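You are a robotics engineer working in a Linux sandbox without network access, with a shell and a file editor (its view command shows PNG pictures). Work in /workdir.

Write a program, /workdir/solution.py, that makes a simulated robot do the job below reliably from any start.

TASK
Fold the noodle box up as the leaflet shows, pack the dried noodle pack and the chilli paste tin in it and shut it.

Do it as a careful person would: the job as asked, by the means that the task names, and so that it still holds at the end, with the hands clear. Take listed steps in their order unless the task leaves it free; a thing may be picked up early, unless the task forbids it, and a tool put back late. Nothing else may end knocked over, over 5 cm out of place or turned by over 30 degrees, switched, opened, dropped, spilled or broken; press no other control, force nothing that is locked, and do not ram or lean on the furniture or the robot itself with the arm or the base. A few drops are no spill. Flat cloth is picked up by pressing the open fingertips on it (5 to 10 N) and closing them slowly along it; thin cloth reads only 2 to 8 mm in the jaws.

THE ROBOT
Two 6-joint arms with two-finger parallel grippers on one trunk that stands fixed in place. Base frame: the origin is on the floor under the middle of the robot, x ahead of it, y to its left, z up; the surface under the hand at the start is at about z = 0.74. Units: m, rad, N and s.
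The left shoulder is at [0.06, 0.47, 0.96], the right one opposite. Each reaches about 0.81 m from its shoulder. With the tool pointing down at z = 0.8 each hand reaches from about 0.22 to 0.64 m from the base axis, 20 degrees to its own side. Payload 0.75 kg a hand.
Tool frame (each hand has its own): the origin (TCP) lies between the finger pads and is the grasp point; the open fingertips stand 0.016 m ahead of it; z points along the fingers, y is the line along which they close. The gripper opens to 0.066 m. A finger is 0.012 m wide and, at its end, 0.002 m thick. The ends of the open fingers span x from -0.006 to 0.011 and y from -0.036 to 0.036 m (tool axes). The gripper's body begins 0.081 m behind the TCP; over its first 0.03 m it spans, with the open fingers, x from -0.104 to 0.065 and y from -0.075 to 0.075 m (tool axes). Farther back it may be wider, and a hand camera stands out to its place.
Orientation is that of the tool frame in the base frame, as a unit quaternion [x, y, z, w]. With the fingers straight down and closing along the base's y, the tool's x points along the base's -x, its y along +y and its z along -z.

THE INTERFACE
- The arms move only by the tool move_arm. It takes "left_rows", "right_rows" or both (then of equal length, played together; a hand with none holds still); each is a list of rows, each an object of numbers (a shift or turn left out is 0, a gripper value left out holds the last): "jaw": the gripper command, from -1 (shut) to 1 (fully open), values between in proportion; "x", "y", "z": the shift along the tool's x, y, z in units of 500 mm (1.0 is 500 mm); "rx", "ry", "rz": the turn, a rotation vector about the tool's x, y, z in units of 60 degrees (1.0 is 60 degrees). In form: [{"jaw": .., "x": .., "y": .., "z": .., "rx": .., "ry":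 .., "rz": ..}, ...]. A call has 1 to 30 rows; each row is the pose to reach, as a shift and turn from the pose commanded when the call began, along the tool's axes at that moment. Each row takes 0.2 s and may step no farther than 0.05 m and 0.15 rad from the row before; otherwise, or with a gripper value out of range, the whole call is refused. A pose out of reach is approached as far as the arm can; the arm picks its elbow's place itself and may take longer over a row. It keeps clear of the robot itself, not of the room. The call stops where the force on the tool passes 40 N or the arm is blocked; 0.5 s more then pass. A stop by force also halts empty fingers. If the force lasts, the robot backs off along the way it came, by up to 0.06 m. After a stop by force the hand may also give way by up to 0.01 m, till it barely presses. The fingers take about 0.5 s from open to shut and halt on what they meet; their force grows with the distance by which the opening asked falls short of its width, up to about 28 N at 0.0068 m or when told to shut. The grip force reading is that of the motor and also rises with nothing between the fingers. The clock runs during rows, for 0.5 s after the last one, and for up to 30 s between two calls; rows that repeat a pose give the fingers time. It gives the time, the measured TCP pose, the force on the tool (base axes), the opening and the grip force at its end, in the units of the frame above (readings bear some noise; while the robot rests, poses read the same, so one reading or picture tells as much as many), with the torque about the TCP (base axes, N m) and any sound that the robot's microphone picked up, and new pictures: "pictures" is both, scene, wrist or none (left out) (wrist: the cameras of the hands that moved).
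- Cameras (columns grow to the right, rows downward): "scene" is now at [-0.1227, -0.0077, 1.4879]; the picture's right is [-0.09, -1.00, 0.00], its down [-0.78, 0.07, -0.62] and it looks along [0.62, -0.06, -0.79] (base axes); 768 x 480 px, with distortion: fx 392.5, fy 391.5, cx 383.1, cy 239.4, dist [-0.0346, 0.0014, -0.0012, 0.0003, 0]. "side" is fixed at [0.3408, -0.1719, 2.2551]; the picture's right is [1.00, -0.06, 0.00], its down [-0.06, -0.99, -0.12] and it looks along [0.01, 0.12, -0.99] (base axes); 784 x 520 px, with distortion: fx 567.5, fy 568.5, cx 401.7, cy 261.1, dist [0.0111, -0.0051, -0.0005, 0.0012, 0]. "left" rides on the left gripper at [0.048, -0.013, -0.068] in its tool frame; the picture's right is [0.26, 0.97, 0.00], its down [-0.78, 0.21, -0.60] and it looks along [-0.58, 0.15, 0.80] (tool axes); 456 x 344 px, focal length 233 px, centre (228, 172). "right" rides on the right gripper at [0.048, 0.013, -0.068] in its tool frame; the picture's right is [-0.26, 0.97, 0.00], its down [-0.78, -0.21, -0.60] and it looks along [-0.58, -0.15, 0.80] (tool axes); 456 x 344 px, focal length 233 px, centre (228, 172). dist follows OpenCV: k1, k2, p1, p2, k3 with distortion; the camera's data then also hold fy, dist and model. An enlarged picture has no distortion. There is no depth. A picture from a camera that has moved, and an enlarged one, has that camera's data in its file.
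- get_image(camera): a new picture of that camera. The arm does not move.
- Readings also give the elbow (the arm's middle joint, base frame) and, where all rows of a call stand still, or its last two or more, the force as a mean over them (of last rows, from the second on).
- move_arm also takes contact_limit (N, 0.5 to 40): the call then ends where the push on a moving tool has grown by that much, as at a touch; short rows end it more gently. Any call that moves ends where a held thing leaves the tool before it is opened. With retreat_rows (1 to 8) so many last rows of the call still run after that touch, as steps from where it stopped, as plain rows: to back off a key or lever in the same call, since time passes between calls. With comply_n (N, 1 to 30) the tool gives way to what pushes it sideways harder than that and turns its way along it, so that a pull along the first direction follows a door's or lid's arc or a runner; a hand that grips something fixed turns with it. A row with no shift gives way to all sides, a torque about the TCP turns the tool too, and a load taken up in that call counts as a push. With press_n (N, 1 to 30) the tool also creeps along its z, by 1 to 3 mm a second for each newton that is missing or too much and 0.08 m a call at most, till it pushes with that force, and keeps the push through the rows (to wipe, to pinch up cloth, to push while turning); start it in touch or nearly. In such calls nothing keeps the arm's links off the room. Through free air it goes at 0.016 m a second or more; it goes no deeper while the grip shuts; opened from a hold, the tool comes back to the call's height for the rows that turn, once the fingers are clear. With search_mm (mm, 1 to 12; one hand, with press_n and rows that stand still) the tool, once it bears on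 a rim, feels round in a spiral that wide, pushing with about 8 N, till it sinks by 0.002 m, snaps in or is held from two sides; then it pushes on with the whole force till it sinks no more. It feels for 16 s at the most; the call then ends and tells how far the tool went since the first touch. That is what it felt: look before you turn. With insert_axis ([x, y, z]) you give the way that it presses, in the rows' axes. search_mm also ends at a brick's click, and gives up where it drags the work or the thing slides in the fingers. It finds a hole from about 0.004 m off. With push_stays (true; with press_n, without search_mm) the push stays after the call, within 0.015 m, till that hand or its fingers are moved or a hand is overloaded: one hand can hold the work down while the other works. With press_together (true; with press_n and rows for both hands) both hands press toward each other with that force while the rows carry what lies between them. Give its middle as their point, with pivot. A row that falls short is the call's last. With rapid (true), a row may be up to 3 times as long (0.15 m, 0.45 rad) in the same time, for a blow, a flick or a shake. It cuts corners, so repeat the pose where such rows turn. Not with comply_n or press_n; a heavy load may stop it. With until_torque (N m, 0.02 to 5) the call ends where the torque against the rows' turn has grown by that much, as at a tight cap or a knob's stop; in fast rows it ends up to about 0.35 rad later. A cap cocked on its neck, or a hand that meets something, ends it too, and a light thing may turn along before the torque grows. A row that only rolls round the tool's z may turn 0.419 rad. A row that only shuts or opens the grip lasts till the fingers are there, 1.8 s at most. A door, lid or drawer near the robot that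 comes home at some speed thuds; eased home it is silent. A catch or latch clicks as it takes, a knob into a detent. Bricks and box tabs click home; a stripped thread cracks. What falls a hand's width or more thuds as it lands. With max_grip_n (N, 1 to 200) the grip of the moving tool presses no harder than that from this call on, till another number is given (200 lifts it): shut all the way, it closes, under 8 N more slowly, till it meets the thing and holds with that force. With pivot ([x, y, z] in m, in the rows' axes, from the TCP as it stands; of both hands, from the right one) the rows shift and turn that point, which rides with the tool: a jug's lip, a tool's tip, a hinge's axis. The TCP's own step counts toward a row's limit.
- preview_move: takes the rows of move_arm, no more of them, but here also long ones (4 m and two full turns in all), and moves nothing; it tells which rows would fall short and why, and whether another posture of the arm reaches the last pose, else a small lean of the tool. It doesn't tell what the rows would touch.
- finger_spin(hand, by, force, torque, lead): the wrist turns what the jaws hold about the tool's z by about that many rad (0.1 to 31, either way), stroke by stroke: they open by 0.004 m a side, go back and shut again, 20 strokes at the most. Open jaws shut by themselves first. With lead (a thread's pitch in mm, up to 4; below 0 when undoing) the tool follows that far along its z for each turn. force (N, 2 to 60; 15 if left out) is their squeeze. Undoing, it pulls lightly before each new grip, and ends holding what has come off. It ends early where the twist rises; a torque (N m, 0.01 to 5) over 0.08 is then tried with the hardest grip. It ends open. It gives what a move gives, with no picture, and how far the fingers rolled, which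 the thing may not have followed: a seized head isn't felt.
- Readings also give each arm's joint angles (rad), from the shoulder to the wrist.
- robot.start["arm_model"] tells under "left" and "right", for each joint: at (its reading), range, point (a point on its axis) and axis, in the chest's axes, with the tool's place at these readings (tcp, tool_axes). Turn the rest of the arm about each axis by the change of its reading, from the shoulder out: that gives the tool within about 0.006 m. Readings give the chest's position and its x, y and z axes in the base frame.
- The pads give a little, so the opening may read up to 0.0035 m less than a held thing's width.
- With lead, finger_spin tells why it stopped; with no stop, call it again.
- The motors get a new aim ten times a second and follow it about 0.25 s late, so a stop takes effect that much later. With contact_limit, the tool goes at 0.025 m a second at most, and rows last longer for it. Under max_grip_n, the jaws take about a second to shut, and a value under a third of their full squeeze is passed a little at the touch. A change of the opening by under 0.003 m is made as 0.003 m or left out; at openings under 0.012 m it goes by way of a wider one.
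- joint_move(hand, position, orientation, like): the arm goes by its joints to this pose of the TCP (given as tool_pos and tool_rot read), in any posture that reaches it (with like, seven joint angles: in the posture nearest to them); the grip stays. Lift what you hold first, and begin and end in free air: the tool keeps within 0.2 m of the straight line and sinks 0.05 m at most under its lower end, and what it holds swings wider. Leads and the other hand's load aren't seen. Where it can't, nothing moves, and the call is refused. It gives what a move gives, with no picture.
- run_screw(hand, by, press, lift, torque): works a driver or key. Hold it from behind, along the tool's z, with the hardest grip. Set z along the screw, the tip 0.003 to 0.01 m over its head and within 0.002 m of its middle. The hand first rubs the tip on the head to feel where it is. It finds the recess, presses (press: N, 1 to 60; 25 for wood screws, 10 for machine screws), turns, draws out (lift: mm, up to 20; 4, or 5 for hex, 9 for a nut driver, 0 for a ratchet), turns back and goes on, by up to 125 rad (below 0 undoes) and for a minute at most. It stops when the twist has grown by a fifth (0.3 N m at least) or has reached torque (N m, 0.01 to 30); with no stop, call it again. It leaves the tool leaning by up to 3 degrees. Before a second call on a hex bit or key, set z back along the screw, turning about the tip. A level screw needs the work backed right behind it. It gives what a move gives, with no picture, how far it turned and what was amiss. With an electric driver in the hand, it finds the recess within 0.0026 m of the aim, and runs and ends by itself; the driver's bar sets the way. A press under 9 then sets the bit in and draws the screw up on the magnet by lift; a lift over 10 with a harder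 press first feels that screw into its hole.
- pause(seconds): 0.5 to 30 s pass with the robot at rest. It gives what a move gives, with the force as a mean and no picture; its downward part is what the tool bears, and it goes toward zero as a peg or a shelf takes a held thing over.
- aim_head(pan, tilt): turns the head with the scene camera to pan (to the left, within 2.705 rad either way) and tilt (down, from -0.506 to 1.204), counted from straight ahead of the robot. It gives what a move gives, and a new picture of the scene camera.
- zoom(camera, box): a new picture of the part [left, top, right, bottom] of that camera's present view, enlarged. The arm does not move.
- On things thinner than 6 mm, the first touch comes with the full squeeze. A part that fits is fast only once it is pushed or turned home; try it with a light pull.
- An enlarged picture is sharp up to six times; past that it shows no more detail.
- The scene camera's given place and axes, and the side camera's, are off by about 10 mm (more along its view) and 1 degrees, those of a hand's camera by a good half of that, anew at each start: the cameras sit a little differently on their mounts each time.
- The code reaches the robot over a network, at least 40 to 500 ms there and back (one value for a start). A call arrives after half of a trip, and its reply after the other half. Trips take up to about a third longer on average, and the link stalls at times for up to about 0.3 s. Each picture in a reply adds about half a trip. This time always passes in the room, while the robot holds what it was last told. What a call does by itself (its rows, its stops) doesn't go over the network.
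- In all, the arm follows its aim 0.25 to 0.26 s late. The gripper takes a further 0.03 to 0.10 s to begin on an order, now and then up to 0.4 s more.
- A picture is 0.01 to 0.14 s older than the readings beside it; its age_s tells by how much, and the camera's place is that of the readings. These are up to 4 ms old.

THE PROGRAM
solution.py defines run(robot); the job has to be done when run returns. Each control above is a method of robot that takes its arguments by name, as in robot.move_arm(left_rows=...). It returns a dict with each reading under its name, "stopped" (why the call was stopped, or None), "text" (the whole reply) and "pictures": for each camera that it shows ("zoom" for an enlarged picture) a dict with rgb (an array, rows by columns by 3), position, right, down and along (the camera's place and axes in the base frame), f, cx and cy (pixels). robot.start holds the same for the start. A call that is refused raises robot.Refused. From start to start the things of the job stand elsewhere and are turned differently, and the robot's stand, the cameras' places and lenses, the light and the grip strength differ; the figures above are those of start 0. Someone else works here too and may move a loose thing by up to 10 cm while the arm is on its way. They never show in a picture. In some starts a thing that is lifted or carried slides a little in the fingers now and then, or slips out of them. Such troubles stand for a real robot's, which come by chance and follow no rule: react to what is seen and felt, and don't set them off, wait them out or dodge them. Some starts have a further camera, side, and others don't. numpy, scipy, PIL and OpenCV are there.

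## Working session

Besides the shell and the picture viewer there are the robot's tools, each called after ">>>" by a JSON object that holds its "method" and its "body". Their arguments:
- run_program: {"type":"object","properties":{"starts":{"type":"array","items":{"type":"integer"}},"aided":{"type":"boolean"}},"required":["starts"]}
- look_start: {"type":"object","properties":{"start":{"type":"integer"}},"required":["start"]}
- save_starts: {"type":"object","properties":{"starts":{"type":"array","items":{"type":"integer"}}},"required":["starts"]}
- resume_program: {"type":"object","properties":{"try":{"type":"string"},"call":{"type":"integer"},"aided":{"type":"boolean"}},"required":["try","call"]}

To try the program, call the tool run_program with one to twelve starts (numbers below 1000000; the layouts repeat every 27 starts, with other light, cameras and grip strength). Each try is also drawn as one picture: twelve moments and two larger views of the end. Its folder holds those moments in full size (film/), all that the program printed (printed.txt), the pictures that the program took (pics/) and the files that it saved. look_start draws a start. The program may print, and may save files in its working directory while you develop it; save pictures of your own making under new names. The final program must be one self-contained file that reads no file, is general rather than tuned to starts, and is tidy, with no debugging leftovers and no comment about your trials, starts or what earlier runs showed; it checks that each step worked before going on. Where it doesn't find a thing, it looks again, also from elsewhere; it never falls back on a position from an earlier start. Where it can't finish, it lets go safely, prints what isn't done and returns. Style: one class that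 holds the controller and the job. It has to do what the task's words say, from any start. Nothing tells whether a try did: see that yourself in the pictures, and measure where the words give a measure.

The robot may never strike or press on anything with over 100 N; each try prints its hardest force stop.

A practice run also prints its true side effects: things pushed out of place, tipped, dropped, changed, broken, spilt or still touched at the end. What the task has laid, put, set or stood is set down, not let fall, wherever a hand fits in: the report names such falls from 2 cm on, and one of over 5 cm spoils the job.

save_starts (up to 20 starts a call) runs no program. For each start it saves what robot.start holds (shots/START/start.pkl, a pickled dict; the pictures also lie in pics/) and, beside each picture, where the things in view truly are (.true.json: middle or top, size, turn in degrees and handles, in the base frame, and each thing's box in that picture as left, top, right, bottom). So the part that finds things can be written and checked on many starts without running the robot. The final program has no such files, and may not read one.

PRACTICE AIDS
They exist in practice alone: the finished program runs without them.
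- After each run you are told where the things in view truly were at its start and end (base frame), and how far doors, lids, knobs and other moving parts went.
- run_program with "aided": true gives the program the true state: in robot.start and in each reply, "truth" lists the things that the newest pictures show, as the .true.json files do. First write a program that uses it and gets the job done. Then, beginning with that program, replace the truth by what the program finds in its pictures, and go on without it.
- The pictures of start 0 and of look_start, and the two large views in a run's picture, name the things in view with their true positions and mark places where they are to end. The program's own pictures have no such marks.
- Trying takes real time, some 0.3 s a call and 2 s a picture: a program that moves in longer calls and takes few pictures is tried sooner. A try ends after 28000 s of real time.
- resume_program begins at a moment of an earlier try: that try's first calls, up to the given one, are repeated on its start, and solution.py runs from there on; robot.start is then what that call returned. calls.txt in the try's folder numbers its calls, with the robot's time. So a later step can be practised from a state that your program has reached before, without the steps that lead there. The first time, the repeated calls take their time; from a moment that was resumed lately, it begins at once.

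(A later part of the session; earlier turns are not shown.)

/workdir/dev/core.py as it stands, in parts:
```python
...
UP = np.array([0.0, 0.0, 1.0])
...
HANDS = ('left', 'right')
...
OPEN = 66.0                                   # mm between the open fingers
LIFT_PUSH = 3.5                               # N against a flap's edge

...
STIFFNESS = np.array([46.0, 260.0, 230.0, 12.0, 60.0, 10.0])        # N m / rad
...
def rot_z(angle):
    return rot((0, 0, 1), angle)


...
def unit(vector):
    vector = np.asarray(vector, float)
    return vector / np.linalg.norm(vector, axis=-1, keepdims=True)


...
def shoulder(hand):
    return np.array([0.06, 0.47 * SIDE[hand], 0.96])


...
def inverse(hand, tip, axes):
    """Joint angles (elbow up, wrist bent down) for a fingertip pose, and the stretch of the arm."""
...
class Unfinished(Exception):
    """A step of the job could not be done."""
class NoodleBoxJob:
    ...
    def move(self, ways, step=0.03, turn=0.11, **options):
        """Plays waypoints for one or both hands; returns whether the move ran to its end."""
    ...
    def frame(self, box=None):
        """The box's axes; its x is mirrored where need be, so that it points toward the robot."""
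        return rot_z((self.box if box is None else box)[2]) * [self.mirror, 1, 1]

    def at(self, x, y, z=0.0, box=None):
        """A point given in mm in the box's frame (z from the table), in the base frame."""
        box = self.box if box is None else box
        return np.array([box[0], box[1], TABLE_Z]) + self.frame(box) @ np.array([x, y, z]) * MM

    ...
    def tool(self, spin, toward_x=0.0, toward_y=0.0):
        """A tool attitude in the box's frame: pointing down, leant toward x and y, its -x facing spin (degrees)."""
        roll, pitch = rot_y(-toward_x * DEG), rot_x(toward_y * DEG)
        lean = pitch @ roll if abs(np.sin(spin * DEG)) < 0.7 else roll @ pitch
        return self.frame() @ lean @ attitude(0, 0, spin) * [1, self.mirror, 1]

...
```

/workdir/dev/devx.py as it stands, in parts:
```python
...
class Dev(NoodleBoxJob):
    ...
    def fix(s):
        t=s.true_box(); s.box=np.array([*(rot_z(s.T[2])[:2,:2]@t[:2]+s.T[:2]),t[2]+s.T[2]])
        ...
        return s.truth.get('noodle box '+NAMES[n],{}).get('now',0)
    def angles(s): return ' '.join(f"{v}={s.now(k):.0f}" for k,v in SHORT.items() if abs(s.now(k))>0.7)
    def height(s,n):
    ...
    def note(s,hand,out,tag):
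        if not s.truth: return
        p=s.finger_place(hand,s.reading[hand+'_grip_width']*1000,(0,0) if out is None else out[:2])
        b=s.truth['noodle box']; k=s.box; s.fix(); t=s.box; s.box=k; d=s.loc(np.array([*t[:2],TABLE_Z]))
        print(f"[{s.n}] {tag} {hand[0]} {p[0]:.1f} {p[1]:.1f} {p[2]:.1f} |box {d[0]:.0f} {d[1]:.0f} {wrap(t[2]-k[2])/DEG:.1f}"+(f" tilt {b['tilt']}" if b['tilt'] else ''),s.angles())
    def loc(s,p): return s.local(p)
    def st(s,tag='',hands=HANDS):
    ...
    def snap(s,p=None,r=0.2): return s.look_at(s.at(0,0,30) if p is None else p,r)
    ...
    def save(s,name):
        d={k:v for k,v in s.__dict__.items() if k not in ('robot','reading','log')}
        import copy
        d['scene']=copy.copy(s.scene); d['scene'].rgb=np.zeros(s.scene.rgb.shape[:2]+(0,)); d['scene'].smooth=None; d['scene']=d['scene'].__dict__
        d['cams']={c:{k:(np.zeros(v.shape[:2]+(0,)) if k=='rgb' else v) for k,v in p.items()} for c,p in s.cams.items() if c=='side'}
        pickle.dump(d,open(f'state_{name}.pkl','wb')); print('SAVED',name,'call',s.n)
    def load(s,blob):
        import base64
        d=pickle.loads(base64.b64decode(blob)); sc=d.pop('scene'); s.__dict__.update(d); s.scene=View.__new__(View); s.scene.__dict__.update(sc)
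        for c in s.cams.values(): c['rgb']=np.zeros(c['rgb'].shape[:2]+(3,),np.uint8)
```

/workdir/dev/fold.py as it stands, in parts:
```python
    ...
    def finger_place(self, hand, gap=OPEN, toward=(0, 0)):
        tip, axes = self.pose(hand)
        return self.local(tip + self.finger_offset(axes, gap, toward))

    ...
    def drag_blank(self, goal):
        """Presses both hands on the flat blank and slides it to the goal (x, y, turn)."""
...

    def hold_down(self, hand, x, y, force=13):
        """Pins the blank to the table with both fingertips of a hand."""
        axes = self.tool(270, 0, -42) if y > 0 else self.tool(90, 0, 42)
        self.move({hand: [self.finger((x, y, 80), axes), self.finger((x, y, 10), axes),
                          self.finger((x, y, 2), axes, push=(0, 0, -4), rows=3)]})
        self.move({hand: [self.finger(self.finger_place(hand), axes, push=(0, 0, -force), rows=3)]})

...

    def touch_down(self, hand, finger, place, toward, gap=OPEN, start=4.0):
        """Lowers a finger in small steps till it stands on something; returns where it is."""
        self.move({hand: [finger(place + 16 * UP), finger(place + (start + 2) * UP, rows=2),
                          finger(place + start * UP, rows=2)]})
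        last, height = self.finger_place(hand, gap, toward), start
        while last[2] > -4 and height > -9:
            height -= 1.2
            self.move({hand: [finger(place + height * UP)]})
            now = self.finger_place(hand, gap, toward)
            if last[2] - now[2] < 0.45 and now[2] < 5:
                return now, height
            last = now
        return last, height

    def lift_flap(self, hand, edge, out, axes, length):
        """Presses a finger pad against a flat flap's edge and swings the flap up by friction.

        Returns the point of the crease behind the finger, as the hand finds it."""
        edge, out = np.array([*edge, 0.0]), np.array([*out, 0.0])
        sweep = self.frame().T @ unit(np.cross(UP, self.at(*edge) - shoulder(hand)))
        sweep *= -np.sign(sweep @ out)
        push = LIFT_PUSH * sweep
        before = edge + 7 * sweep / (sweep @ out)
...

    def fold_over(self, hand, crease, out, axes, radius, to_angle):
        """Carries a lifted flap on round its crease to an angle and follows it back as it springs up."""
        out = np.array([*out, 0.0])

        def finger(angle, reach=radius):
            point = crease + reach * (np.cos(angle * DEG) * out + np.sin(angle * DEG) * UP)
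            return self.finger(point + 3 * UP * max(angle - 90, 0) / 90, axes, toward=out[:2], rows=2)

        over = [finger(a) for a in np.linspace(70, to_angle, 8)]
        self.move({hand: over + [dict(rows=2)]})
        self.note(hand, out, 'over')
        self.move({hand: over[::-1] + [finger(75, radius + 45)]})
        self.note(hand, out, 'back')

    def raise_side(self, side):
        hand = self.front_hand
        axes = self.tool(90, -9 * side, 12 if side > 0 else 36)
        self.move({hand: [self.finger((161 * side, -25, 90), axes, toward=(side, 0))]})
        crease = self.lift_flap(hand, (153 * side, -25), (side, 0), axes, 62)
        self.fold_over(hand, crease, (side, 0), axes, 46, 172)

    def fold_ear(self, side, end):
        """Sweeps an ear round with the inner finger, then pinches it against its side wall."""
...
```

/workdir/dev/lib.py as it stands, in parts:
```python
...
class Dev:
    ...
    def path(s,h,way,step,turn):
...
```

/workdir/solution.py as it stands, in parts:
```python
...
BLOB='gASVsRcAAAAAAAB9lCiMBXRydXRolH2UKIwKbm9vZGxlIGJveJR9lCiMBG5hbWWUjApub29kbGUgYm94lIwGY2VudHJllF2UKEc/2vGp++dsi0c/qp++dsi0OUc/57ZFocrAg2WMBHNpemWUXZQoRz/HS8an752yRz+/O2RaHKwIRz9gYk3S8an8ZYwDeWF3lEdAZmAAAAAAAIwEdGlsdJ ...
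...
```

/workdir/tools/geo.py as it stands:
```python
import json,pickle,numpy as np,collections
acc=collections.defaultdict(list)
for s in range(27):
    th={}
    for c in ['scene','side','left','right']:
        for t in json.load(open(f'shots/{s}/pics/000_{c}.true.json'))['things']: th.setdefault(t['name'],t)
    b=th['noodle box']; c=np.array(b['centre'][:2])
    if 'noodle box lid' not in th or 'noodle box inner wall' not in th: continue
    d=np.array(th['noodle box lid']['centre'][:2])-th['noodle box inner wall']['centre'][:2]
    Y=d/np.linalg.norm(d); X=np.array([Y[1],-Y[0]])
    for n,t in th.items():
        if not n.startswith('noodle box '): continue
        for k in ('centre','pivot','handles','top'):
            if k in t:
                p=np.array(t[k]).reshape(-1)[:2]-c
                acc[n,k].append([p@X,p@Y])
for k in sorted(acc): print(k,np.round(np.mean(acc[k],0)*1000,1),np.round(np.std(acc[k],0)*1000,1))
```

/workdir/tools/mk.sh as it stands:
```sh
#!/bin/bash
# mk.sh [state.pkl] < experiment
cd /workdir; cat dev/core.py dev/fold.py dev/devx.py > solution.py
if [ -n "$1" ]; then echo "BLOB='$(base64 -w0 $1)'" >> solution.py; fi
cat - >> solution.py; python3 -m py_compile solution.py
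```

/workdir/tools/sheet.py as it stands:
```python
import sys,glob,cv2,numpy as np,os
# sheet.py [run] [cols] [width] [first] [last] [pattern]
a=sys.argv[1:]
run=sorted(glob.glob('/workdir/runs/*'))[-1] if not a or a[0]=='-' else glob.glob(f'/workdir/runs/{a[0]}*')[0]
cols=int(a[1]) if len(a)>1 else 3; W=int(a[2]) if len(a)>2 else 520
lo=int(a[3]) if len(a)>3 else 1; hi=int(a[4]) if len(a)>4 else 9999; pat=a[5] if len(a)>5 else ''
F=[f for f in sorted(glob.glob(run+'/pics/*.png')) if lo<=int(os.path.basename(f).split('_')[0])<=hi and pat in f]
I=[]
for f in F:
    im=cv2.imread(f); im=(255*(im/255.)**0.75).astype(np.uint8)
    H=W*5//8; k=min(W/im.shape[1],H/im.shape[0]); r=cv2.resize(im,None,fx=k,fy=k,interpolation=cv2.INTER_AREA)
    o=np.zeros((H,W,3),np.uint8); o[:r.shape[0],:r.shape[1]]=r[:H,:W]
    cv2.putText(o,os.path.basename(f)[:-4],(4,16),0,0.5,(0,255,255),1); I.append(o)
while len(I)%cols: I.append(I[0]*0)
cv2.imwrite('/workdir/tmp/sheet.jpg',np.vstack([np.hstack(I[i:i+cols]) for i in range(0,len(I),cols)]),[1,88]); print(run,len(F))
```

```bash
cd /workdir && python3 - <<'E'
s=open('dev/fold.py').read()
a=s.index('    def lift_flap'); b=s.index('    def fold_over')
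new='''    def lift_flap(self, hand, edge, out, axes, length, bite=28):
        """Raises a flat flap's edge by a finger pad's friction till the crease takes a set, then wedges it up.

        Returns the point of the crease behind the finger, as the hand finds it."""
        edge, out = np.array([*edge, 0.0]), np.array([*out, 0.0])
        sweep = self.frame().T @ unit(np.cross(UP, self.at(*edge) - shoulder(hand)))
        sweep *= -np.sign(sweep @ out)
        push = LIFT_PUSH * sweep
        before = edge + 7 * sweep / (sweep @ out)

        def finger(point, **more):
            return self.finger(point, axes, toward=out[:2], **more)

        def arc(height):
            return height * UP + (np.sqrt(length ** 2 - height ** 2) - length) * out

        start = 4.0
        for _ in range(8):
            landed, floor = self.touch_down(hand, finger, before, out[:2], start=start)
            start = floor + 2.4
            low = edge + floor * UP
            self.move({hand: [finger(low - UP, push=push, rows=4, ease=0)]})
            self.move({hand: [finger(low + 2 * UP, push=push, rows=10, ease=0.1)]})
            self.move({hand: [finger(low + arc(h), push=push, rows=2) for h in np.linspace(5, bite, 8)]})
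            self.note(hand, out, 'up')
            now = self.finger_place(hand, toward=out[:2])
            met = now - arc(np.clip(now[2] - landed[2], 0, bite + 5))
            if (edge - met) @ out < 9:
                break
            self.move({hand: [finger(before + (bite + 5) * UP)]})
        else:
            raise Unfinished('a flap could not be lifted')
        edge = edge + ((met - edge) @ out) * out + (landed[2] - 1) * UP
        self.move({hand: [finger(edge + arc(0.6 * bite), push=0.5 * push, rows=3), finger(edge + 9 * UP + 3 * out, rows=3),
                          finger(edge + 2 * UP + 8 * out, rows=3)]})
        self.note(hand, out, 'again')
        heights = np.linspace(3, 0.62 * length, 7)
        self.move({hand: [finger(edge + 2 * UP, push=0.7 * push, rows=4)] + [
            finger(edge + arc(h), push=0.7 * push, rows=2) for h in heights]})
        self.note(hand, out, 'high')
        return edge - length * out

'''
s=s[:a]+new+s[b:]
s=s.replace('force=13','force=16')
open('dev/fold.py','w').write(s)
E
cat > tmp/e.py <<'E'
def run(robot):
    s=Dev(robot); s.load(BLOB); s.fix()
    A,B=s.front_hand,s.back_hand
    s.hold_down(B,0,92); s.st('hold'); s.fix()
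    for side in (-1,1):
        s.raise_side(side); s.st('side'); s.fix(); s.snap()
    s.save('sides')
    for side in (1,-1):
        s.fold_ear(side,-1); s.st('ear'); s.fix(); s.snap()
    s.save('fears')
E
tools/mk.sh runs/019_start6/state_placed.pkl < tmp/e.py
```

```text
(no output)
```

>>> {"method": "resume_program", "body": {"try": "019_start6", "call": 14, "aided": true}}

```text
start 6: the program crashed; ended at 152 s after 68 calls; force stops 1, the hardest at 40 N; side effects: noodle box back is still touched; picture: runs/023_start6/film.png
truly, at the start (base frame, m): noodle box middle [0.42, -0.045, 0.741], turned 170.0 degrees; dried noodle pack middle [0.367, 0.402, 0.749], turned 80.0 degrees; noodle box inside top [0.419, -0.047, 0.742], turned 170.0 degrees; chilli paste tin middle [0.459, -0.44, 0.748], turned -48.0 degrees; noodle box right front ear middle [0.314, 0.061, 0.741], turned to -0.0 degrees (shut 90.0, open 0.0); noodle box lid middle [0.389, -0.226, 0.741], turned to 0.0 degrees (shut 90.0, open 0.0); noodle box front wall middle [0.435, 0.046, 0.741], turned to -0.0 degrees (shut 90.0, open 0.0); noodle box wall top middle [0.441, 0.081, 0.741], turned to -0.0 degrees (shut 90.0, open 0.0); noodle box inner wall middle [0.447, 0.115, 0.741], turned to -0.0 degrees (shut 90.0, open 0.0); noodle box right side middle [0.299, -0.024, 0.741], turned to 0.0 degrees (shut 90.0, open 0.0); noodle box lid tongue middle [0.377, -0.296, 0.741], turned to 0.0 degrees (shut 90.0, open 0.0); noodle box back wall middle [0.404, -0.137, 0.741], turned to -0.0 degrees (shut 90.0, open 0.0); noodle box right back ear middle [0.28, -0.097, 0.741], turned to 0.0 degrees (shut 90.0, open 0.0); noodle box left back ear middle [0.535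, -0.14, 0.741], turned to 0.0 degrees (shut 90.0, open 0.0); noodle box left front ear middle [0.554, 0.02, 0.741], turned to -0.0 degrees (shut 90.0, open 0.0); noodle box left side middle [0.54, -0.065, 0.741], turned to 0.0 degrees (shut 90.0, open 0.0)
truly, at the end (base frame, m): noodle box middle [0.417, 0.051, 0.741], turned -180.0 degrees; dried noodle pack middle [0.367, 0.402, 0.749], turned 80.0 degrees; noodle box inside top [0.417, 0.048, 0.742], turned -180.0 degrees; chilli paste tin middle [0.459, -0.44, 0.748], turned -48.0 degrees; noodle box back wall middle [0.417, -0.043, 0.741], turned to 0.0 degrees (shut 90.0, open 0.0); noodle box left side middle [0.539, 0.051, 0.741], turned to -0.0 degrees (shut 90.0, open 0.0); noodle box left front ear middle [0.538, 0.137, 0.741], turned to 0.0 degrees (shut 90.0, open 0.0); noodle box lid middle [0.417, -0.134, 0.741], turned to 0.0 degrees (shut 90.0, open 0.0); noodle box left back ear middle [0.546, -0.024, 0.741], turned to 0.0 degrees (shut 90.0, open 0.0); noodle box right back ear middle [0.288, -0.024, 0.741], turned to 0.1 degrees (shut 90.0, open 0.0); noodle box lid tongue middle [0.417, -0.204, 0.741], turned to 0.3 degrees (shut 90.0, open 0.0); noodle box right side middle [0.295, 0.05, 0.741], turned to 0.1 degrees (shut 90.0, open 0.0); noodle box front wall middle [0.417, 0.143, 0.741], turned to -0.0 degrees (shut 90.0, open 0.0); noodle box wall top middle [0.417, 0.178, 0.741], turned to 0.2 degrees (shut 90.0, open 0.0); noodle box inner wall middle [0.417, 0.212, 0.741], turned to -0.0 degrees (shut 90.0, open 0.0); noodle box right front ear middle [0.295, 0.137, 0.741], turned to 0.0 degrees (shut 90.0, open 0.0)
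truly, parts that move: noodle box right front ear turns from 90 (shut) to 0 (open) degrees: -0 at the start, -0 to -0 on the way, 0 at the end; noodle box lid turns from 90 (shut) to 0 (open) degrees: 0 at the start, 0 to 0.1 on the way, 0 at the end; noodle box front wall turns from 90 (shut) to 0 (open) degrees: -0 at the start, -0 to -0 on the way, -0 at the end; noodle box wall top turns from 90 (shut) to 0 (open) degrees: -0 at the start, -0 to 0.4 on the way, 0.2 at the end; noodle box inner wall turns from 90 (shut) to 0 (open) degrees: -0 at the start, -0 to -0 on the way, -0 at the end; noodle box right side turns from 90 (shut) to 0 (open) degrees: 0 at the start, 0 to 0.1 on the way, 0.1 at the end; noodle box lid tongue turns from 90 (shut) to 0 (open) degrees: 0 at the start, 0 to 0.3 on the way, 0.3 at the end; noodle box back wall turns from 90 (shut) to 0 (open) degrees: -0 at the start, -0.1 to -0 on the way, 0 at the end
[16] hold |l 69.3 -121.9 105.3 e -1.3 -1.1 1.8 F 0 2 -4 |r 0.2 91.7 5.7 e 1.1 1.4 -0.3 F -6 -9 20 |box 1 1 0.3 
   TXT 24 stopped in row 4 (left hand): the force on the tool passed its limit at 40 N (the readings are from after the stop); the commanded pose is now the measured one
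[26] up l -129.3 7.1 40.4 |box 1 0 0.6 
[39] up l -127.6 6.7 33.2 |box 1 1 0.6 
[46] up l -128.7 6.9 34.3 |box 1 1 0.6 
[53] up l -128.3 6.9 35.2 |box 1 1 0.6 
[60] up l -129.7 8.5 35.0 |box 3 0 0.9 
[67] up l -128.0 6.9 33.6 |box 3 1 1.3 
[74] up l -127.9 8.5 34.7 |box 3 0 1.3 
[81] up l -128.3 8.1 34.2 |box 3 0 1.3 
Traceback (most recent call last):
  File "solution.py", line 724, in run
    s.raise_side(side); s.st('side'); s.fix(); s.snap()
    ~~~~~~~~~~~~^^^^^^
  File "solution.py", line 630, in raise_side
    crease = self.lift_flap(hand, (153 * side, -25), (side, 0), axes, 62)
  File "solution.py", line 601, in lift_flap
    raise Unfinished('a flap could not be lifted')
<run_path>.Unfinished: a flap could not be lifted
```

```bash
cd /workdir && python3 - <<'E'
import sys; sys.path.insert(0,'dev')
from geo import *
class R: start=None
j=NoodleBoxJob.__new__(NoodleBoxJob); j.mirror=1
exec('class X(NoodleBoxJob):\n'+open('dev/fold.py').read()); j.__class__=X
for cx in (0.41,0.435):
  for cy in (0.06,0.09,0.12):
    j.box=np.array([cx,cy,np.pi]); o=f'{cx} {cy}'
    for y,t in ((-25,36),(-40,36),(-40,42)):
        w=j.finger((-160,y,0),j.tool(90,9,t),toward=(-1,0)); q,st=inverse('left',w['at'],w['axes']); o+=f' | y{y} t{t} st {st:.3f} q4 {q[3]:.2f} q5 {q[4]:.2f}'
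    w=j.finger((0,92,0),j.tool(270,0,-42)); q,st=inverse('right',w['at'],w['axes']); o+=f' || hold {st:.3f} q5 {q[4]:.2f}'
    w=j.finger((-122,80,38),j.tool(270,0,-34),30,(1,0)); q,st=inverse('right',w['at'],w['axes']); o+=f' bear {st:.3f}'
    print(o)
E
```

```text
0.41 0.06 | y-25 t36 st 0.572 q4 0.71 q5 1.09 | y-40 t36 st 0.565 q4 0.72 q5 1.08 | y-40 t42 st 0.556 q4 0.87 q5 1.04 || hold 0.464 q5 0.57 bear 0.592
0.41 0.09 | y-25 t36 st 0.559 q4 0.73 q5 1.07 | y-40 t36 st 0.552 q4 0.74 q5 1.06 | y-40 t42 st 0.545 q4 0.88 q5 1.04 || hold 0.484 q5 0.56 bear 0.609
0.41 0.12 | y-25 t36 st 0.547 q4 0.75 q5 1.06 | y-40 t36 st 0.541 q4 0.75 q5 1.06 | y-40 t42 st 0.534 q4 0.88 q5 1.05 || hold 0.505 q5 0.56 bear 0.628
0.435 0.06 | y-25 t36 st 0.594 q4 0.67 q5 1.21 | y-40 t36 st 0.587 q4 0.68 q5 1.19 | y-40 t42 st 0.579 q4 0.82 q5 1.13 || hold 0.483 q5 0.61 bear 0.612
0.435 0.09 | y-25 t36 st 0.581 q4 0.69 q5 1.17 | y-40 t36 st 0.575 q4 0.70 q5 1.16 | y-40 t42 st 0.568 q4 0.83 q5 1.12 || hold 0.502 q5 0.61 bear 0.629
0.435 0.12 | y-25 t36 st 0.570 q4 0.71 q5 1.15 | y-40 t36 st 0.565 q4 0.71 q5 1.14 | y-40 t42 st 0.558 q4 0.84 q5 1.12 || hold 0.522 q5 0.62 bear 0.647
```

```bash
cd /workdir && python3 - <<'E'
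s=open('dev/fold.py').read()
a=s.index('    def touch_down'); b=s.index('    def fold_over')
new='''    def lift_flap(self, hand, edge, out, axes, length, bite=28):
        """Raises a flat flap's edge by a finger pad's friction till the crease takes a set, then wedges it up.

        The soft waist joint alone makes the push, which keeps the finger level.
        Returns the point of the crease behind the finger, as the hand finds it."""
        edge, out = np.array([*edge, 0.0]), np.array([*out, 0.0])
        arm = self.at(*edge) - shoulder(hand)
        sweep = self.frame().T @ np.cross(UP, arm)
        waist = -np.sign(sweep @ out) * LIFT_PUSH * np.linalg.norm(sweep) / STIFFNESS[0]
        before = edge + 7 * sweep / (sweep @ out)

        def finger(point, push=0.0, **more):
            way, turn = self.finger(point, axes, toward=out[:2], **more), rot_z(push * waist)
            return dict(way, at=shoulder(hand) + turn @ (way['at'] - shoulder(hand)), axes=turn @ axes)

        def arc(height):
            return height * UP + (np.sqrt(length ** 2 - height ** 2) - length) * out

        for _ in range(8):
            self.move({hand: [finger(before + 14 * UP), finger(before + 4 * UP, rows=2), finger(before - 4 * UP, rows=4)]})
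            floor = self.finger_place(hand, toward=out[:2])[2]
            self.note(hand, out, 'land')
            self.move({hand: [finger(edge - 4 * UP, 1, rows=5, ease=0), finger(edge - 3 * UP, 1, rows=6, ease=0.17),
                              finger(edge + (floor + 4) * UP, 1, rows=12)]})
            self.note(hand, out, 'off')
            self.move({hand: [finger(edge + floor * UP + arc(h), 1, rows=2) for h in np.linspace(7, bite, 8)]})
            self.note(hand, out, 'up')
            now = self.finger_place(hand, toward=out[:2])
            met = now - arc(np.clip(now[2] - floor, 0, bite + 5))
            if (edge - met) @ out < 9:
                break
            self.move({hand: [finger(before + (bite + 5) * UP)]})
        else:
            raise Unfinished('a flap could not be lifted')
        edge = edge + ((met - edge) @ out) * out + (floor - 1) * UP
        self.move({hand: [finger(edge + arc(0.6 * bite), 0.5, rows=3), finger(edge + 9 * UP + 3 * out, rows=3),
                          finger(edge + 2 * UP + 8 * out, rows=3)]})
        self.note(hand, out, 'again')
        heights = np.linspace(3, 0.62 * length, 7)
        self.move({hand: [finger(edge + 2 * UP, 0.7, rows=4)] + [finger(edge + arc(h), 0.7, rows=2) for h in heights]})
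        self.note(hand, out, 'high')
        return edge - length * out

'''
s=s[:a]+new+s[b:]
s=s.replace("12 if side > 0 else 36","12 if side > 0 else 38").replace("(161 * side, -25, 90)","(161 * side, -35, 90)").replace("(153 * side, -25)","(153 * side, -35)")
open('dev/fold.py','w').write(s)
E
cat > tmp/e.py <<'E'
def run(robot):
    s=Dev(robot); s.load(BLOB); s.fix()
    A,B=s.front_hand,s.back_hand
    s.drag_blank(np.array([0.415,0.08,np.pi])); s.st('dragged'); s.fix(); s.save('placed')
    s.hold_down(B,0,92); s.st('hold'); s.fix()
    for side in (-1,1):
        s.raise_side(side); s.st('side'); s.fix(); s.snap()
    s.save('sides')
    for side in (1,-1):
        s.fold_ear(side,-1); s.st('ear'); s.fix(); s.snap()
    s.save('fears')
E
tools/mk.sh runs/019_start6/state_placed.pkl < tmp/e.py;  python3 tools/dry.py runs/019_start6/state_placed.pkl 2>&1 | tail
```

```text
    M.run(Fake())
    ~~~~~^^^^^^^^
  File "/workdir/solution.py", line 712, in run
    s.raise_side(side); s.st('side'); s.fix(); s.snap()
    ~~~~~~~~~~~~^^^^^^
  File "/workdir/solution.py", line 617, in raise_side
    crease = self.lift_flap(hand, (153 * side, -35), (side, 0), axes, 62)
  File "/workdir/solution.py", line 589, in lift_flap
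    raise Unfinished('a flap could not be lifted')
sol.Unfinished: a flap could not be lifted
```

>>> {"method": "resume_program", "body": {"try": "019_start6", "call": 14, "aided": true}}

```text
start 6: the program crashed; ended at 148 s after 38 calls; force stops 1, the hardest at 40 N; side effects: noodle box back is still touched; picture: runs/024_start6/film.png
truly, at the start (base frame, m): noodle box middle [0.42, -0.045, 0.741], turned 170.0 degrees; dried noodle pack middle [0.367, 0.402, 0.749], turned 80.0 degrees; noodle box inside top [0.419, -0.047, 0.742], turned 170.0 degrees; chilli paste tin middle [0.459, -0.44, 0.748], turned -48.0 degrees; noodle box right front ear middle [0.314, 0.061, 0.741], turned to -0.0 degrees (shut 90.0, open 0.0); noodle box lid middle [0.389, -0.226, 0.741], turned to 0.0 degrees (shut 90.0, open 0.0); noodle box front wall middle [0.435, 0.046, 0.741], turned to -0.0 degrees (shut 90.0, open 0.0); noodle box wall top middle [0.441, 0.081, 0.741], turned to -0.0 degrees (shut 90.0, open 0.0); noodle box inner wall middle [0.447, 0.115, 0.741], turned to -0.0 degrees (shut 90.0, open 0.0); noodle box right side middle [0.299, -0.024, 0.741], turned to 0.0 degrees (shut 90.0, open 0.0); noodle box lid tongue middle [0.377, -0.296, 0.741], turned to 0.0 degrees (shut 90.0, open 0.0); noodle box back wall middle [0.404, -0.137, 0.741], turned to -0.0 degrees (shut 90.0, open 0.0); noodle box right back ear middle [0.28, -0.097, 0.741], turned to 0.0 degrees (shut 90.0, open 0.0); noodle box left back ear middle [0.535, -0.14, 0.741], turned to 0.0 degrees (shut 90.0, open 0.0); noodle box left front ear middle [0.554, 0.02, 0.741], turned to -0.0 degrees (shut 90.0, open 0.0); noodle box left side middle [0.54,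 -0.065, 0.741], turned to 0.0 degrees (shut 90.0, open 0.0)
truly, at the end (base frame, m): noodle box middle [0.41, 0.076, 0.741], turned -179.0 degrees; dried noodle pack middle [0.367, 0.402, 0.749], turned 80.0 degrees; noodle box inside top [0.41, 0.073, 0.742], turned -179.0 degrees; chilli paste tin middle [0.459, -0.44, 0.748], turned -48.0 degrees; noodle box back wall middle [0.411, -0.018, 0.741], turned to -0.0 degrees (shut 90.0, open 0.0); noodle box left front ear middle [0.531, 0.163, 0.742], turned to 0.1 degrees (shut 90.0, open 0.0); noodle box left side middle [0.532, 0.077, 0.742], turned to 1.2 degrees (shut 90.0, open 0.0); noodle box lid middle [0.412, -0.109, 0.741], turned to 0.0 degrees (shut 90.0, open 0.0); noodle box right back ear middle [0.282, -0.001, 0.741], turned to 0.9 degrees (shut 90.0, open 0.0); noodle box left back ear middle [0.54, 0.002, 0.742], turned to 0.1 degrees (shut 90.0, open 0.0); noodle box lid tongue middle [0.413, -0.179, 0.741], turned to 0.4 degrees (shut 90.0, open 0.0); noodle box right side middle [0.288, 0.074, 0.741], turned to 0.1 degrees (shut 90.0, open 0.0); noodle box front wall middle [0.409, 0.168, 0.741], turned to -0.0 degrees (shut 90.0, open 0.0); noodle box wall top middle [0.409, 0.203, 0.741], turned to 0.5 degrees (shut 90.0, open 0.0); noodle box inner wall middle [0.408, 0.237, 0.741], turned to -0.0 degrees (shut 90.0, open 0.0); noodle box right front ear middle [0.288, 0.16, 0.741], turned to 0.0 degrees (shut 90.0, open 0.0)
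truly, parts that move: noodle box right front ear turns from 90 (shut) to 0 (open) degrees: -0 at the start, -0 to 0.1 on the way, 0 at the end; noodle box lid turns from 90 (shut) to 0 (open) degrees: 0 at the start, 0 to 0.1 on the way, 0 at the end; noodle box front wall turns from 90 (shut) to 0 (open) degrees: -0 at the start, -0.1 to -0 on the way, -0 at the end; noodle box wall top turns from 90 (shut) to 0 (open) degrees: -0 at the start, -0 to 0.6 on the way, 0.5 at the end; noodle box inner wall turns from 90 (shut) to 0 (open) degrees: -0 at the start, -0 to -0 on the way, -0 at the end; noodle box right side turns from 90 (shut) to 0 (open) degrees: 0 at the start, 0 to 0.1 on the way, 0.1 at the end; noodle box lid tongue turns from 90 (shut) to 0 (open) degrees: 0 at the start, 0 to 0.4 on the way, 0.4 at the end; noodle box back wall turns from 90 (shut) to 0 (open) degrees: -0 at the start, -0.1 to -0 on the way, -0 at the end
drag [array([ 0.5713, -1.6021]), array([ 0.3339, -0.0942])]
[17] dragged |l 40.9 -115.5 102.7 e -1.6 3.0 -0.8 F -1 1 -4 |r 41.6 167.3 99.9 e -0.2 0.9 -1.5 F -0 0 -5 |box -1 1 -0.2 
SAVED placed call 17
[19] hold |l 41.5 -115.4 104.2 e -2.2 3.7 0.7 F -0 1 -5 |r 1.7 91.0 5.6 e 0.7 1.2 -0.4 F -7 -9 20 |box 0 0 -0.2 
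[21] land l -162.2 -44.3 2.8 |box 0 0 0.2 
[22] off l -150.7 -28.8 7.2 |box 2 0 0.8 S-=4
[23] up l -127.9 -10.9 26.9 |box 3 0 0.8 B+=1
[25] land l -164.4 -45.7 2.8 |box 3 0 0.8 B+=1
[26] off l -149.3 -31.2 5.8 |box 3 1 0.8 S-=2 B+=1
[27] up l -127.5 -11.6 26.9 |box 3 1 0.8 S-=2 B+=1
[29] land l -162.0 -45.5 2.8 |box 3 1 0.8 S-=2 B+=1
   TXT 30 stopped in row 11 (right hand): the force on the tool passed its limit at 40 N (the readings are from after the stop); the commanded pose is now the measured on
[30] off l -149.7 -23.4 3.1 |box 4 1 1.0 S-=2 B+=1
[31] up l -131.1 -10.1 37.5 |box 4 0 1.1 S-=2 B+=1
[33] land l -165.3 -42.5 10.7 |box 4 0 1.1 S-=2 B+=1
[34] off l -138.9 -10.6 22.9 |box 4 0 1.1 S-=2 B+=1
[35] up l -133.0 -10.4 50.0 |box 4 0 1.1 S-=2 B+=1
[37] land l -166.6 -42.8 11.9 |box 4 0 1.1 S-=2 B+=1
[38] off l -139.1 -9.5 27.1 |box 4 0 1.1 S-=2 B+=1
[39] up l -131.8 -9.3 50.8 |box 4 0 1.1 S-=2 B+=1
[41] land l -166.8 -43.0 11.2 |box 4 0 1.1 S-=2 B+=1
[42] off l -139.0 -10.1 25.0 |box 4 0 1.1 S-=1 B+=1
[43] up l -132.6 -10.4 50.4 |box 4 0 1.1 S-=1 B+=1
[45] land l -165.0 -43.0 12.5 |box 4 0 1.1 S-=1 B+=1
[46] off l -138.0 -9.8 25.7 |box 4 0 1.1 S-=1 B+=1
[47] up l -133.3 -10.3 50.6 |box 4 0 1.1 S-=1 B+=1
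[49] land l -167.3 -43.2 12.8 |box 4 0 1.1 S-=1 B+=1
[50] off l -139.0 -10.9 25.6 |box 4 0 1.1 S-=1 B+=1
[51] up l -131.7 -10.0 50.4 |box 4 0 1.1 S-=1 B+=1
Traceback (most recent call last):
  File "solution.py", line 712, in run
    s.raise_side(side); s.st('side'); s.fix(); s.snap()
    ~~~~~~~~~~~~^^^^^^
  File "solution.py", line 617, in raise_side
    crease = self.lift_flap(hand, (153 * side, -35), (side, 0), axes, 62)
  File "solution.py", line 589, in lift_flap
    raise Unfinished('a flap could not be lifted')
<run_path>.Unfinished: a flap could not be lifted
```

```bash
cd /workdir && python3 - <<'E'
s=open('dev/fold.py').read()
a=s.index('        for _ in range(8):'); b=s.index('        edge = edge + ((met - edge)')
new='''        def nip():
            self.move({hand: [finger(before + 10 * UP), finger(before + 4 * UP, rows=2), finger(before - 4 * UP, rows=4)]})
            table = self.finger_place(hand, toward=out[:2])[2]
            self.note(hand, out, 'land')
            self.move({hand: [finger(edge - 4 * UP, 1, rows=5, ease=0), finger(edge - 3 * UP, 1, rows=6, ease=0.17),
                              finger(edge + (table + 4) * UP, 1, rows=12)]})
            self.note(hand, out, 'off')
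            return table

        for _ in range(5):
            floor = nip()
            self.move({hand: [finger(edge + (floor + 4) * UP, rows=5), finger(before + (floor + 5) * UP, rows=2)]})
            floor = nip()
            self.move({hand: [finger(edge + floor * UP + arc(h), 1, rows=2) for h in np.linspace(7, bite, 8)]})
            self.note(hand, out, 'up')
            now = self.finger_place(hand, toward=out[:2])
            met = now - arc(np.clip(now[2] - floor, 0, bite + 5))
            if (edge - met) @ out < 9:
                break
            self.move({hand: [finger(before + (bite + 5) * UP)]})
        else:
            raise Unfinished('a flap could not be lifted')
'''
s=s[:a]+new+s[b:]
s=s.replace('force=16','force=11')
open('dev/fold.py','w').write(s)
s=open('dev/devx.py').read()
s=s.replace("""else ''),s.angles())
    def loc""","""else ''),s.angles(),'F',*[f"{np.linalg.norm(s.reading[h+'_contact_force']):.0f}" for h in HANDS])
    def loc""")
s=s.replace("""f"{v}={s.now(k):.0f}" for""","""f"{v}={s.now(k):.{int(abs(s.now(k))<5)}f}" for""")
open('dev/devx.py','w').write(s)
s=open('dev/core.py').read()
s=s.replace("LIFT_PUSH = 3.5 ","LIFT_PUSH = 3.0 ")
open('dev/core.py','w').write(s)
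E
cat > tmp/e.py <<'E'
def run(robot):
    s=Dev(robot); s.load(BLOB); s.fix()
    A,B=s.front_hand,s.back_hand
    s.hold_down(B,0,92); s.st('hold'); s.fix()
    for side in (-1,1):
        s.raise_side(side); s.st('side'); s.fix(); s.snap()
    s.save('sides')
    for side in (1,-1):
        s.fold_ear(side,-1); s.st('ear'); s.fix(); s.snap()
    s.save('fears')
E
tools/mk.sh runs/024_start6/state_placed.pkl < tmp/e.py
```

```text
(no output)
```

>>> {"method": "resume_program", "body": {"try": "024_start6", "call": 17, "aided": true}}

```text
start 6: the program ran to its end; ended at 144 s after 34 calls; force stops 0; side effects: noodle box back is still touched; picture: runs/025_start6/film.png
truly, at the start (base frame, m): noodle box middle [0.42, -0.045, 0.741], turned 170.0 degrees; dried noodle pack middle [0.367, 0.402, 0.749], turned 80.0 degrees; noodle box inside top [0.419, -0.047, 0.742], turned 170.0 degrees; chilli paste tin middle [0.459, -0.44, 0.748], turned -48.0 degrees; noodle box right front ear middle [0.314, 0.061, 0.741], turned to -0.0 degrees (shut 90.0, open 0.0); noodle box lid middle [0.389, -0.226, 0.741], turned to 0.0 degrees (shut 90.0, open 0.0); noodle box front wall middle [0.435, 0.046, 0.741], turned to -0.0 degrees (shut 90.0, open 0.0); noodle box wall top middle [0.441, 0.081, 0.741], turned to -0.0 degrees (shut 90.0, open 0.0); noodle box inner wall middle [0.447, 0.115, 0.741], turned to -0.0 degrees (shut 90.0, open 0.0); noodle box right side middle [0.299, -0.024, 0.741], turned to 0.0 degrees (shut 90.0, open 0.0); noodle box lid tongue middle [0.377, -0.296, 0.741], turned to 0.0 degrees (shut 90.0, open 0.0); noodle box back wall middle [0.404, -0.137, 0.741], turned to -0.0 degrees (shut 90.0, open 0.0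); noodle box right back ear middle [0.28, -0.097, 0.741], turned to 0.0 degrees (shut 90.0, open 0.0); noodle box left back ear middle [0.535, -0.14, 0.741], turned to 0.0 degrees (shut 90.0, open 0.0); noodle box left front ear middle [0.554, 0.02, 0.741], turned to -0.0 degrees (shut 90.0, open 0.0); noodle box left side middle [0.54, -0.065, 0.741], turned to 0.0 degrees (shut 90.0, open 0.0)
truly, at the end (base frame, m): noodle box middle [0.41, 0.072, 0.741], turned -179.0 degrees; dried noodle pack middle [0.367, 0.402, 0.749], turned 80.0 degrees; noodle box inside top [0.41, 0.07, 0.742], turned -179.0 degrees; chilli paste tin middle [0.459, -0.44, 0.748], turned -48.0 degrees; noodle box back wall middle [0.411, -0.021, 0.741], turned to 0.2 degrees (shut 90.0, open 0.0); noodle box lid middle [0.412, -0.112, 0.741], turned to 0.1 degrees (shut 90.0, open 0.0); noodle box left side middle [0.507, 0.073, 0.772], turned to 79.9 degrees (shut 90.0, open 0.0); noodle box left front ear middle [0.506, 0.159, 0.772], turned to 0.7 degrees (shut 90.0, open 0.0); noodle box left back ear middle [0.509, -0.002, 0.778], turned to 0.0 degrees (shut 90.0, open 0.0); noodle box right back ear middle [0.282, -0.004, 0.742], turned to 1.4 degrees (shut 90.0, open 0.0); noodle box lid tongue middle [0.413, -0.182, 0.741], turned to 0.4 degrees (shut 90.0, open 0.0); noodle box right side middle [0.288, 0.071, 0.742], turned to 0.7 degrees (shut 90.0, open 0.0); noodle box front wall middle [0.409, 0.165, 0.741], turned to -0.5 degrees (shut 90.0, open 0.0); noodle box wall top middle [0.409, 0.2, 0.741], turned to 0.9 degrees (shut 90.0, open 0.0); noodle box inner wall middle [0.409, 0.234, 0.742], turned to 1.0 degrees (shut 90.0, open 0.0); noodle box right front ear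 middle [0.288, 0.158, 0.742], turned to 0.0 degrees (shut 90.0, open 0.0)
truly, parts that move: noodle box right front ear turns from 90 (shut) to 0 (open) degrees: -0 at the start, -0 to -0 on the way, 0 at the end; noodle box lid turns from 90 (shut) to 0 (open) degrees: 0 at the start, 0 to 0.1 on the way, 0.1 at the end; noodle box front wall turns from 90 (shut) to 0 (open) degrees: -0 at the start, -0.5 to -0 on the way, -0.5 at the end; noodle box wall top turns from 90 (shut) to 0 (open) degrees: -0 at the start, -0 to 1.2 on the way, 0.9 at the end; noodle box inner wall turns from 90 (shut) to 0 (open) degrees: -0 at the start, -0 to 1.2 on the way, 1 at the end; noodle box right side turns from 90 (shut) to 0 (open) degrees: 0 at the start, 0 to 2.7 on the way, 0.7 at the end; noodle box lid tongue turns from 90 (shut) to 0 (open) degrees: 0 at the start, 0 to 0.4 on the way, 0.4 at the end; noodle box back wall turns from 90 (shut) to 0 (open) degrees: -0 at the start, -0.1 to 3.6 on the way, 0.2 at the end
[19] hold |l 41.5 -115.4 104.6 e -2.2 3.8 1.1 F 0 1 -4 |r 1.6 91.7 5.9 e 1.1 2.0 -0.4 F -6 -9 7 |box 1 1 0.3 
[21] land l -161.8 -44.1 2.9 |box 0 0 0.0  F 18 11
[22] off l -150.0 -30.7 5.6 |box 3 1 0.9 S-=2.5 F 14 12
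[24] land l -162.7 -43.9 2.9 |box 3 0 0.9 S-=0.9 F 10 10
[25] off l -146.6 -26.7 5.2 |box 6 -0 1.6 S-=2.8 F 16 12
[26] up l -140.9 -27.9 28.6 |box 8 0 2.2 tilt 4 S-=20 B+=3.4 BW=3.6 F 15 12
[27] again l -154.2 -34.6 6.1 |box 8 -1 2.8 S-=5 B+=1.4 F 13 10
[28] high l -128.5 -28.6 37.6 |box 9 -1 3.1 tilt 1 S-=39 B+=1.4 BW=0.8 F 16 12
[29] over l -48.6 -36.3 21.7 |box 10 -1 3.1 S-=149 F-=-12 B+=1.4 F 12 10
[30] back l -106.5 -34.4 87.5 |box 10 -1 3.1 S-=80 F-=-6 B+=1.4 F 5 12
[30] side |l -74.5 -30.0 96.1 e 1.5 0.6 -2.1 F -1 1 -5 |r 5.7 91.3 5.8 e 5.7 2.5 -0.4 F -1 -2 12 |box 10 -1 3.1 S-=80 F-=-6 B+=1.4
[33] land l 159.8 -32.6 1.7 |box 0 0 0.0 S-=80 F-=-6 B+=1.4 F 28 10
[34] off l 148.2 -39.8 4.8 |box -3 2 -0.9 S-=79 S+=1.9 F-=-6 B+=1.4 F 7 12
[36] land l 160.4 -33.0 1.7 |box -3 2 -0.9 S-=79 S+=1.3 F-=-6 B+=1.4 F 26 11
[37] off l 147.2 -41.0 4.3 |box -4 2 -1.3 S-=79 S+=2.7 F-=-6 B+=1.4 F 8 11
[38] up l 137.3 -38.9 29.9 |box -4 2 -1.3 S-=79 S+=1.3 F-=-6 B+=1.4 F 5 11
[39] again l 152.1 -35.3 2.6 |box -4 2 -1.3 S-=79 S+=1.3 F-=-6 B+=1.4 F 3 12
[40] high l 123.8 -36.8 40.3 |box -8 4 -2.8 S-=79 F-=-6 B+=1.4 F 5 12
[41] over l 37.2 -33.6 10.2 |box -8 4 -2.8 S-=79 F-=-6 B+=1.4 F 7 12
[42] back l 103.0 -35.2 90.3 |box -8 4 -2.8 S-=79 F-=-6 B+=1.4 F 5 11
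[42] side |l 70.7 -29.7 96.7 e -2.6 -0.1 1.8 F -1 2 -5 |r -1.8 94.9 6.1 e 3.3 4.7 -0.1 F -0 0 11 |box -8 4 -2.8 S-=79 F-=-6 B+=1.4
SAVED sides call 43
[44] swept l 97.2 -37.5 39.2 |box 0 0 0.0 S-=79 F-=-6 B+=1.4 F 7 12
[45] pinched l 95.2 -37.5 38.6 |box 0 0 0.0 S-=79 F-=-6 B+=1.4 F 7 13
[46] ear l 96.3 -35.8 102.6 |box 0 0 0.0 S-=79 F-=-6 B+=1.4 F 5 12
[46] ear |l 96.4 -30.4 103.5 e -0.6 0.2 2.6 F -0 1 -5 |r 1.6 90.6 6.1 e 3.1 4.9 -0.1 F -1 -1 12 |box 0 0 0.0 S-=79 F-=-6 B+=1.4
[48] swept l -97.6 -37.9 40.1 |box 0 0 0.0 S-=129 B+=1.4 WT=1.2 IW=1.2 F 9 11
[49] pinched l -95.0 -37.2 37.0 |box 0 0 0.0 S-=106 B+=1.4 WT=1.2 IW=1.2 F 13 12
[50] ear l -98.5 -37.3 98.6 |box 1 -0 0.2 S-=80 B+=1.4 WT=0.9 IW=1.0 F 5 11
[50] ear |l -98.6 -32.8 101.7 e -1.6 -1.3 -1.4 F -1 1 -5 |r 1.6 90.6 6.1 e 3.1 4.9 -0.1 F -0 -0 11 |box 1 -0 0.2 S-=80 B+=1.4 WT=0.9 IW=1.0
SAVED fears call 51
```

```bash
cd /workdir && ls runs/025_start6/film runs/025_start6/pics && grep -n "" runs/025_start6/calls.txt | sed -n 24,33p && python3 tools/sheet.py 025 2 600
```

```text
runs/025_start6/film:
00_26s.png
01_39s.png
02_45s.png
03_57s.png
04_62s.png
05_77s.png
06_86s.png
07_100s.png
08_109s.png
09_124s.png
10_132s.png
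11_144s.png

runs/025_start6/pics:
046_zoom.json
046_zoom.png
063_zoom.json
063_zoom.png
068_zoom.json
068_zoom.png
073_zoom.json
073_zoom.png
24:24 65.8 s move_arm
25:25 71.0 s move_arm
26:26 74.9 s move_arm
27:27 77.3 s move_arm
28:28 81.5 s move_arm
29:29 85.7 s move_arm
30:30 89.9 s move_arm
31:31 90.0 s zoom
32:32 92.2 s move_arm
33:33 94.6 s move_arm
/workdir/runs/025_start6 4
```

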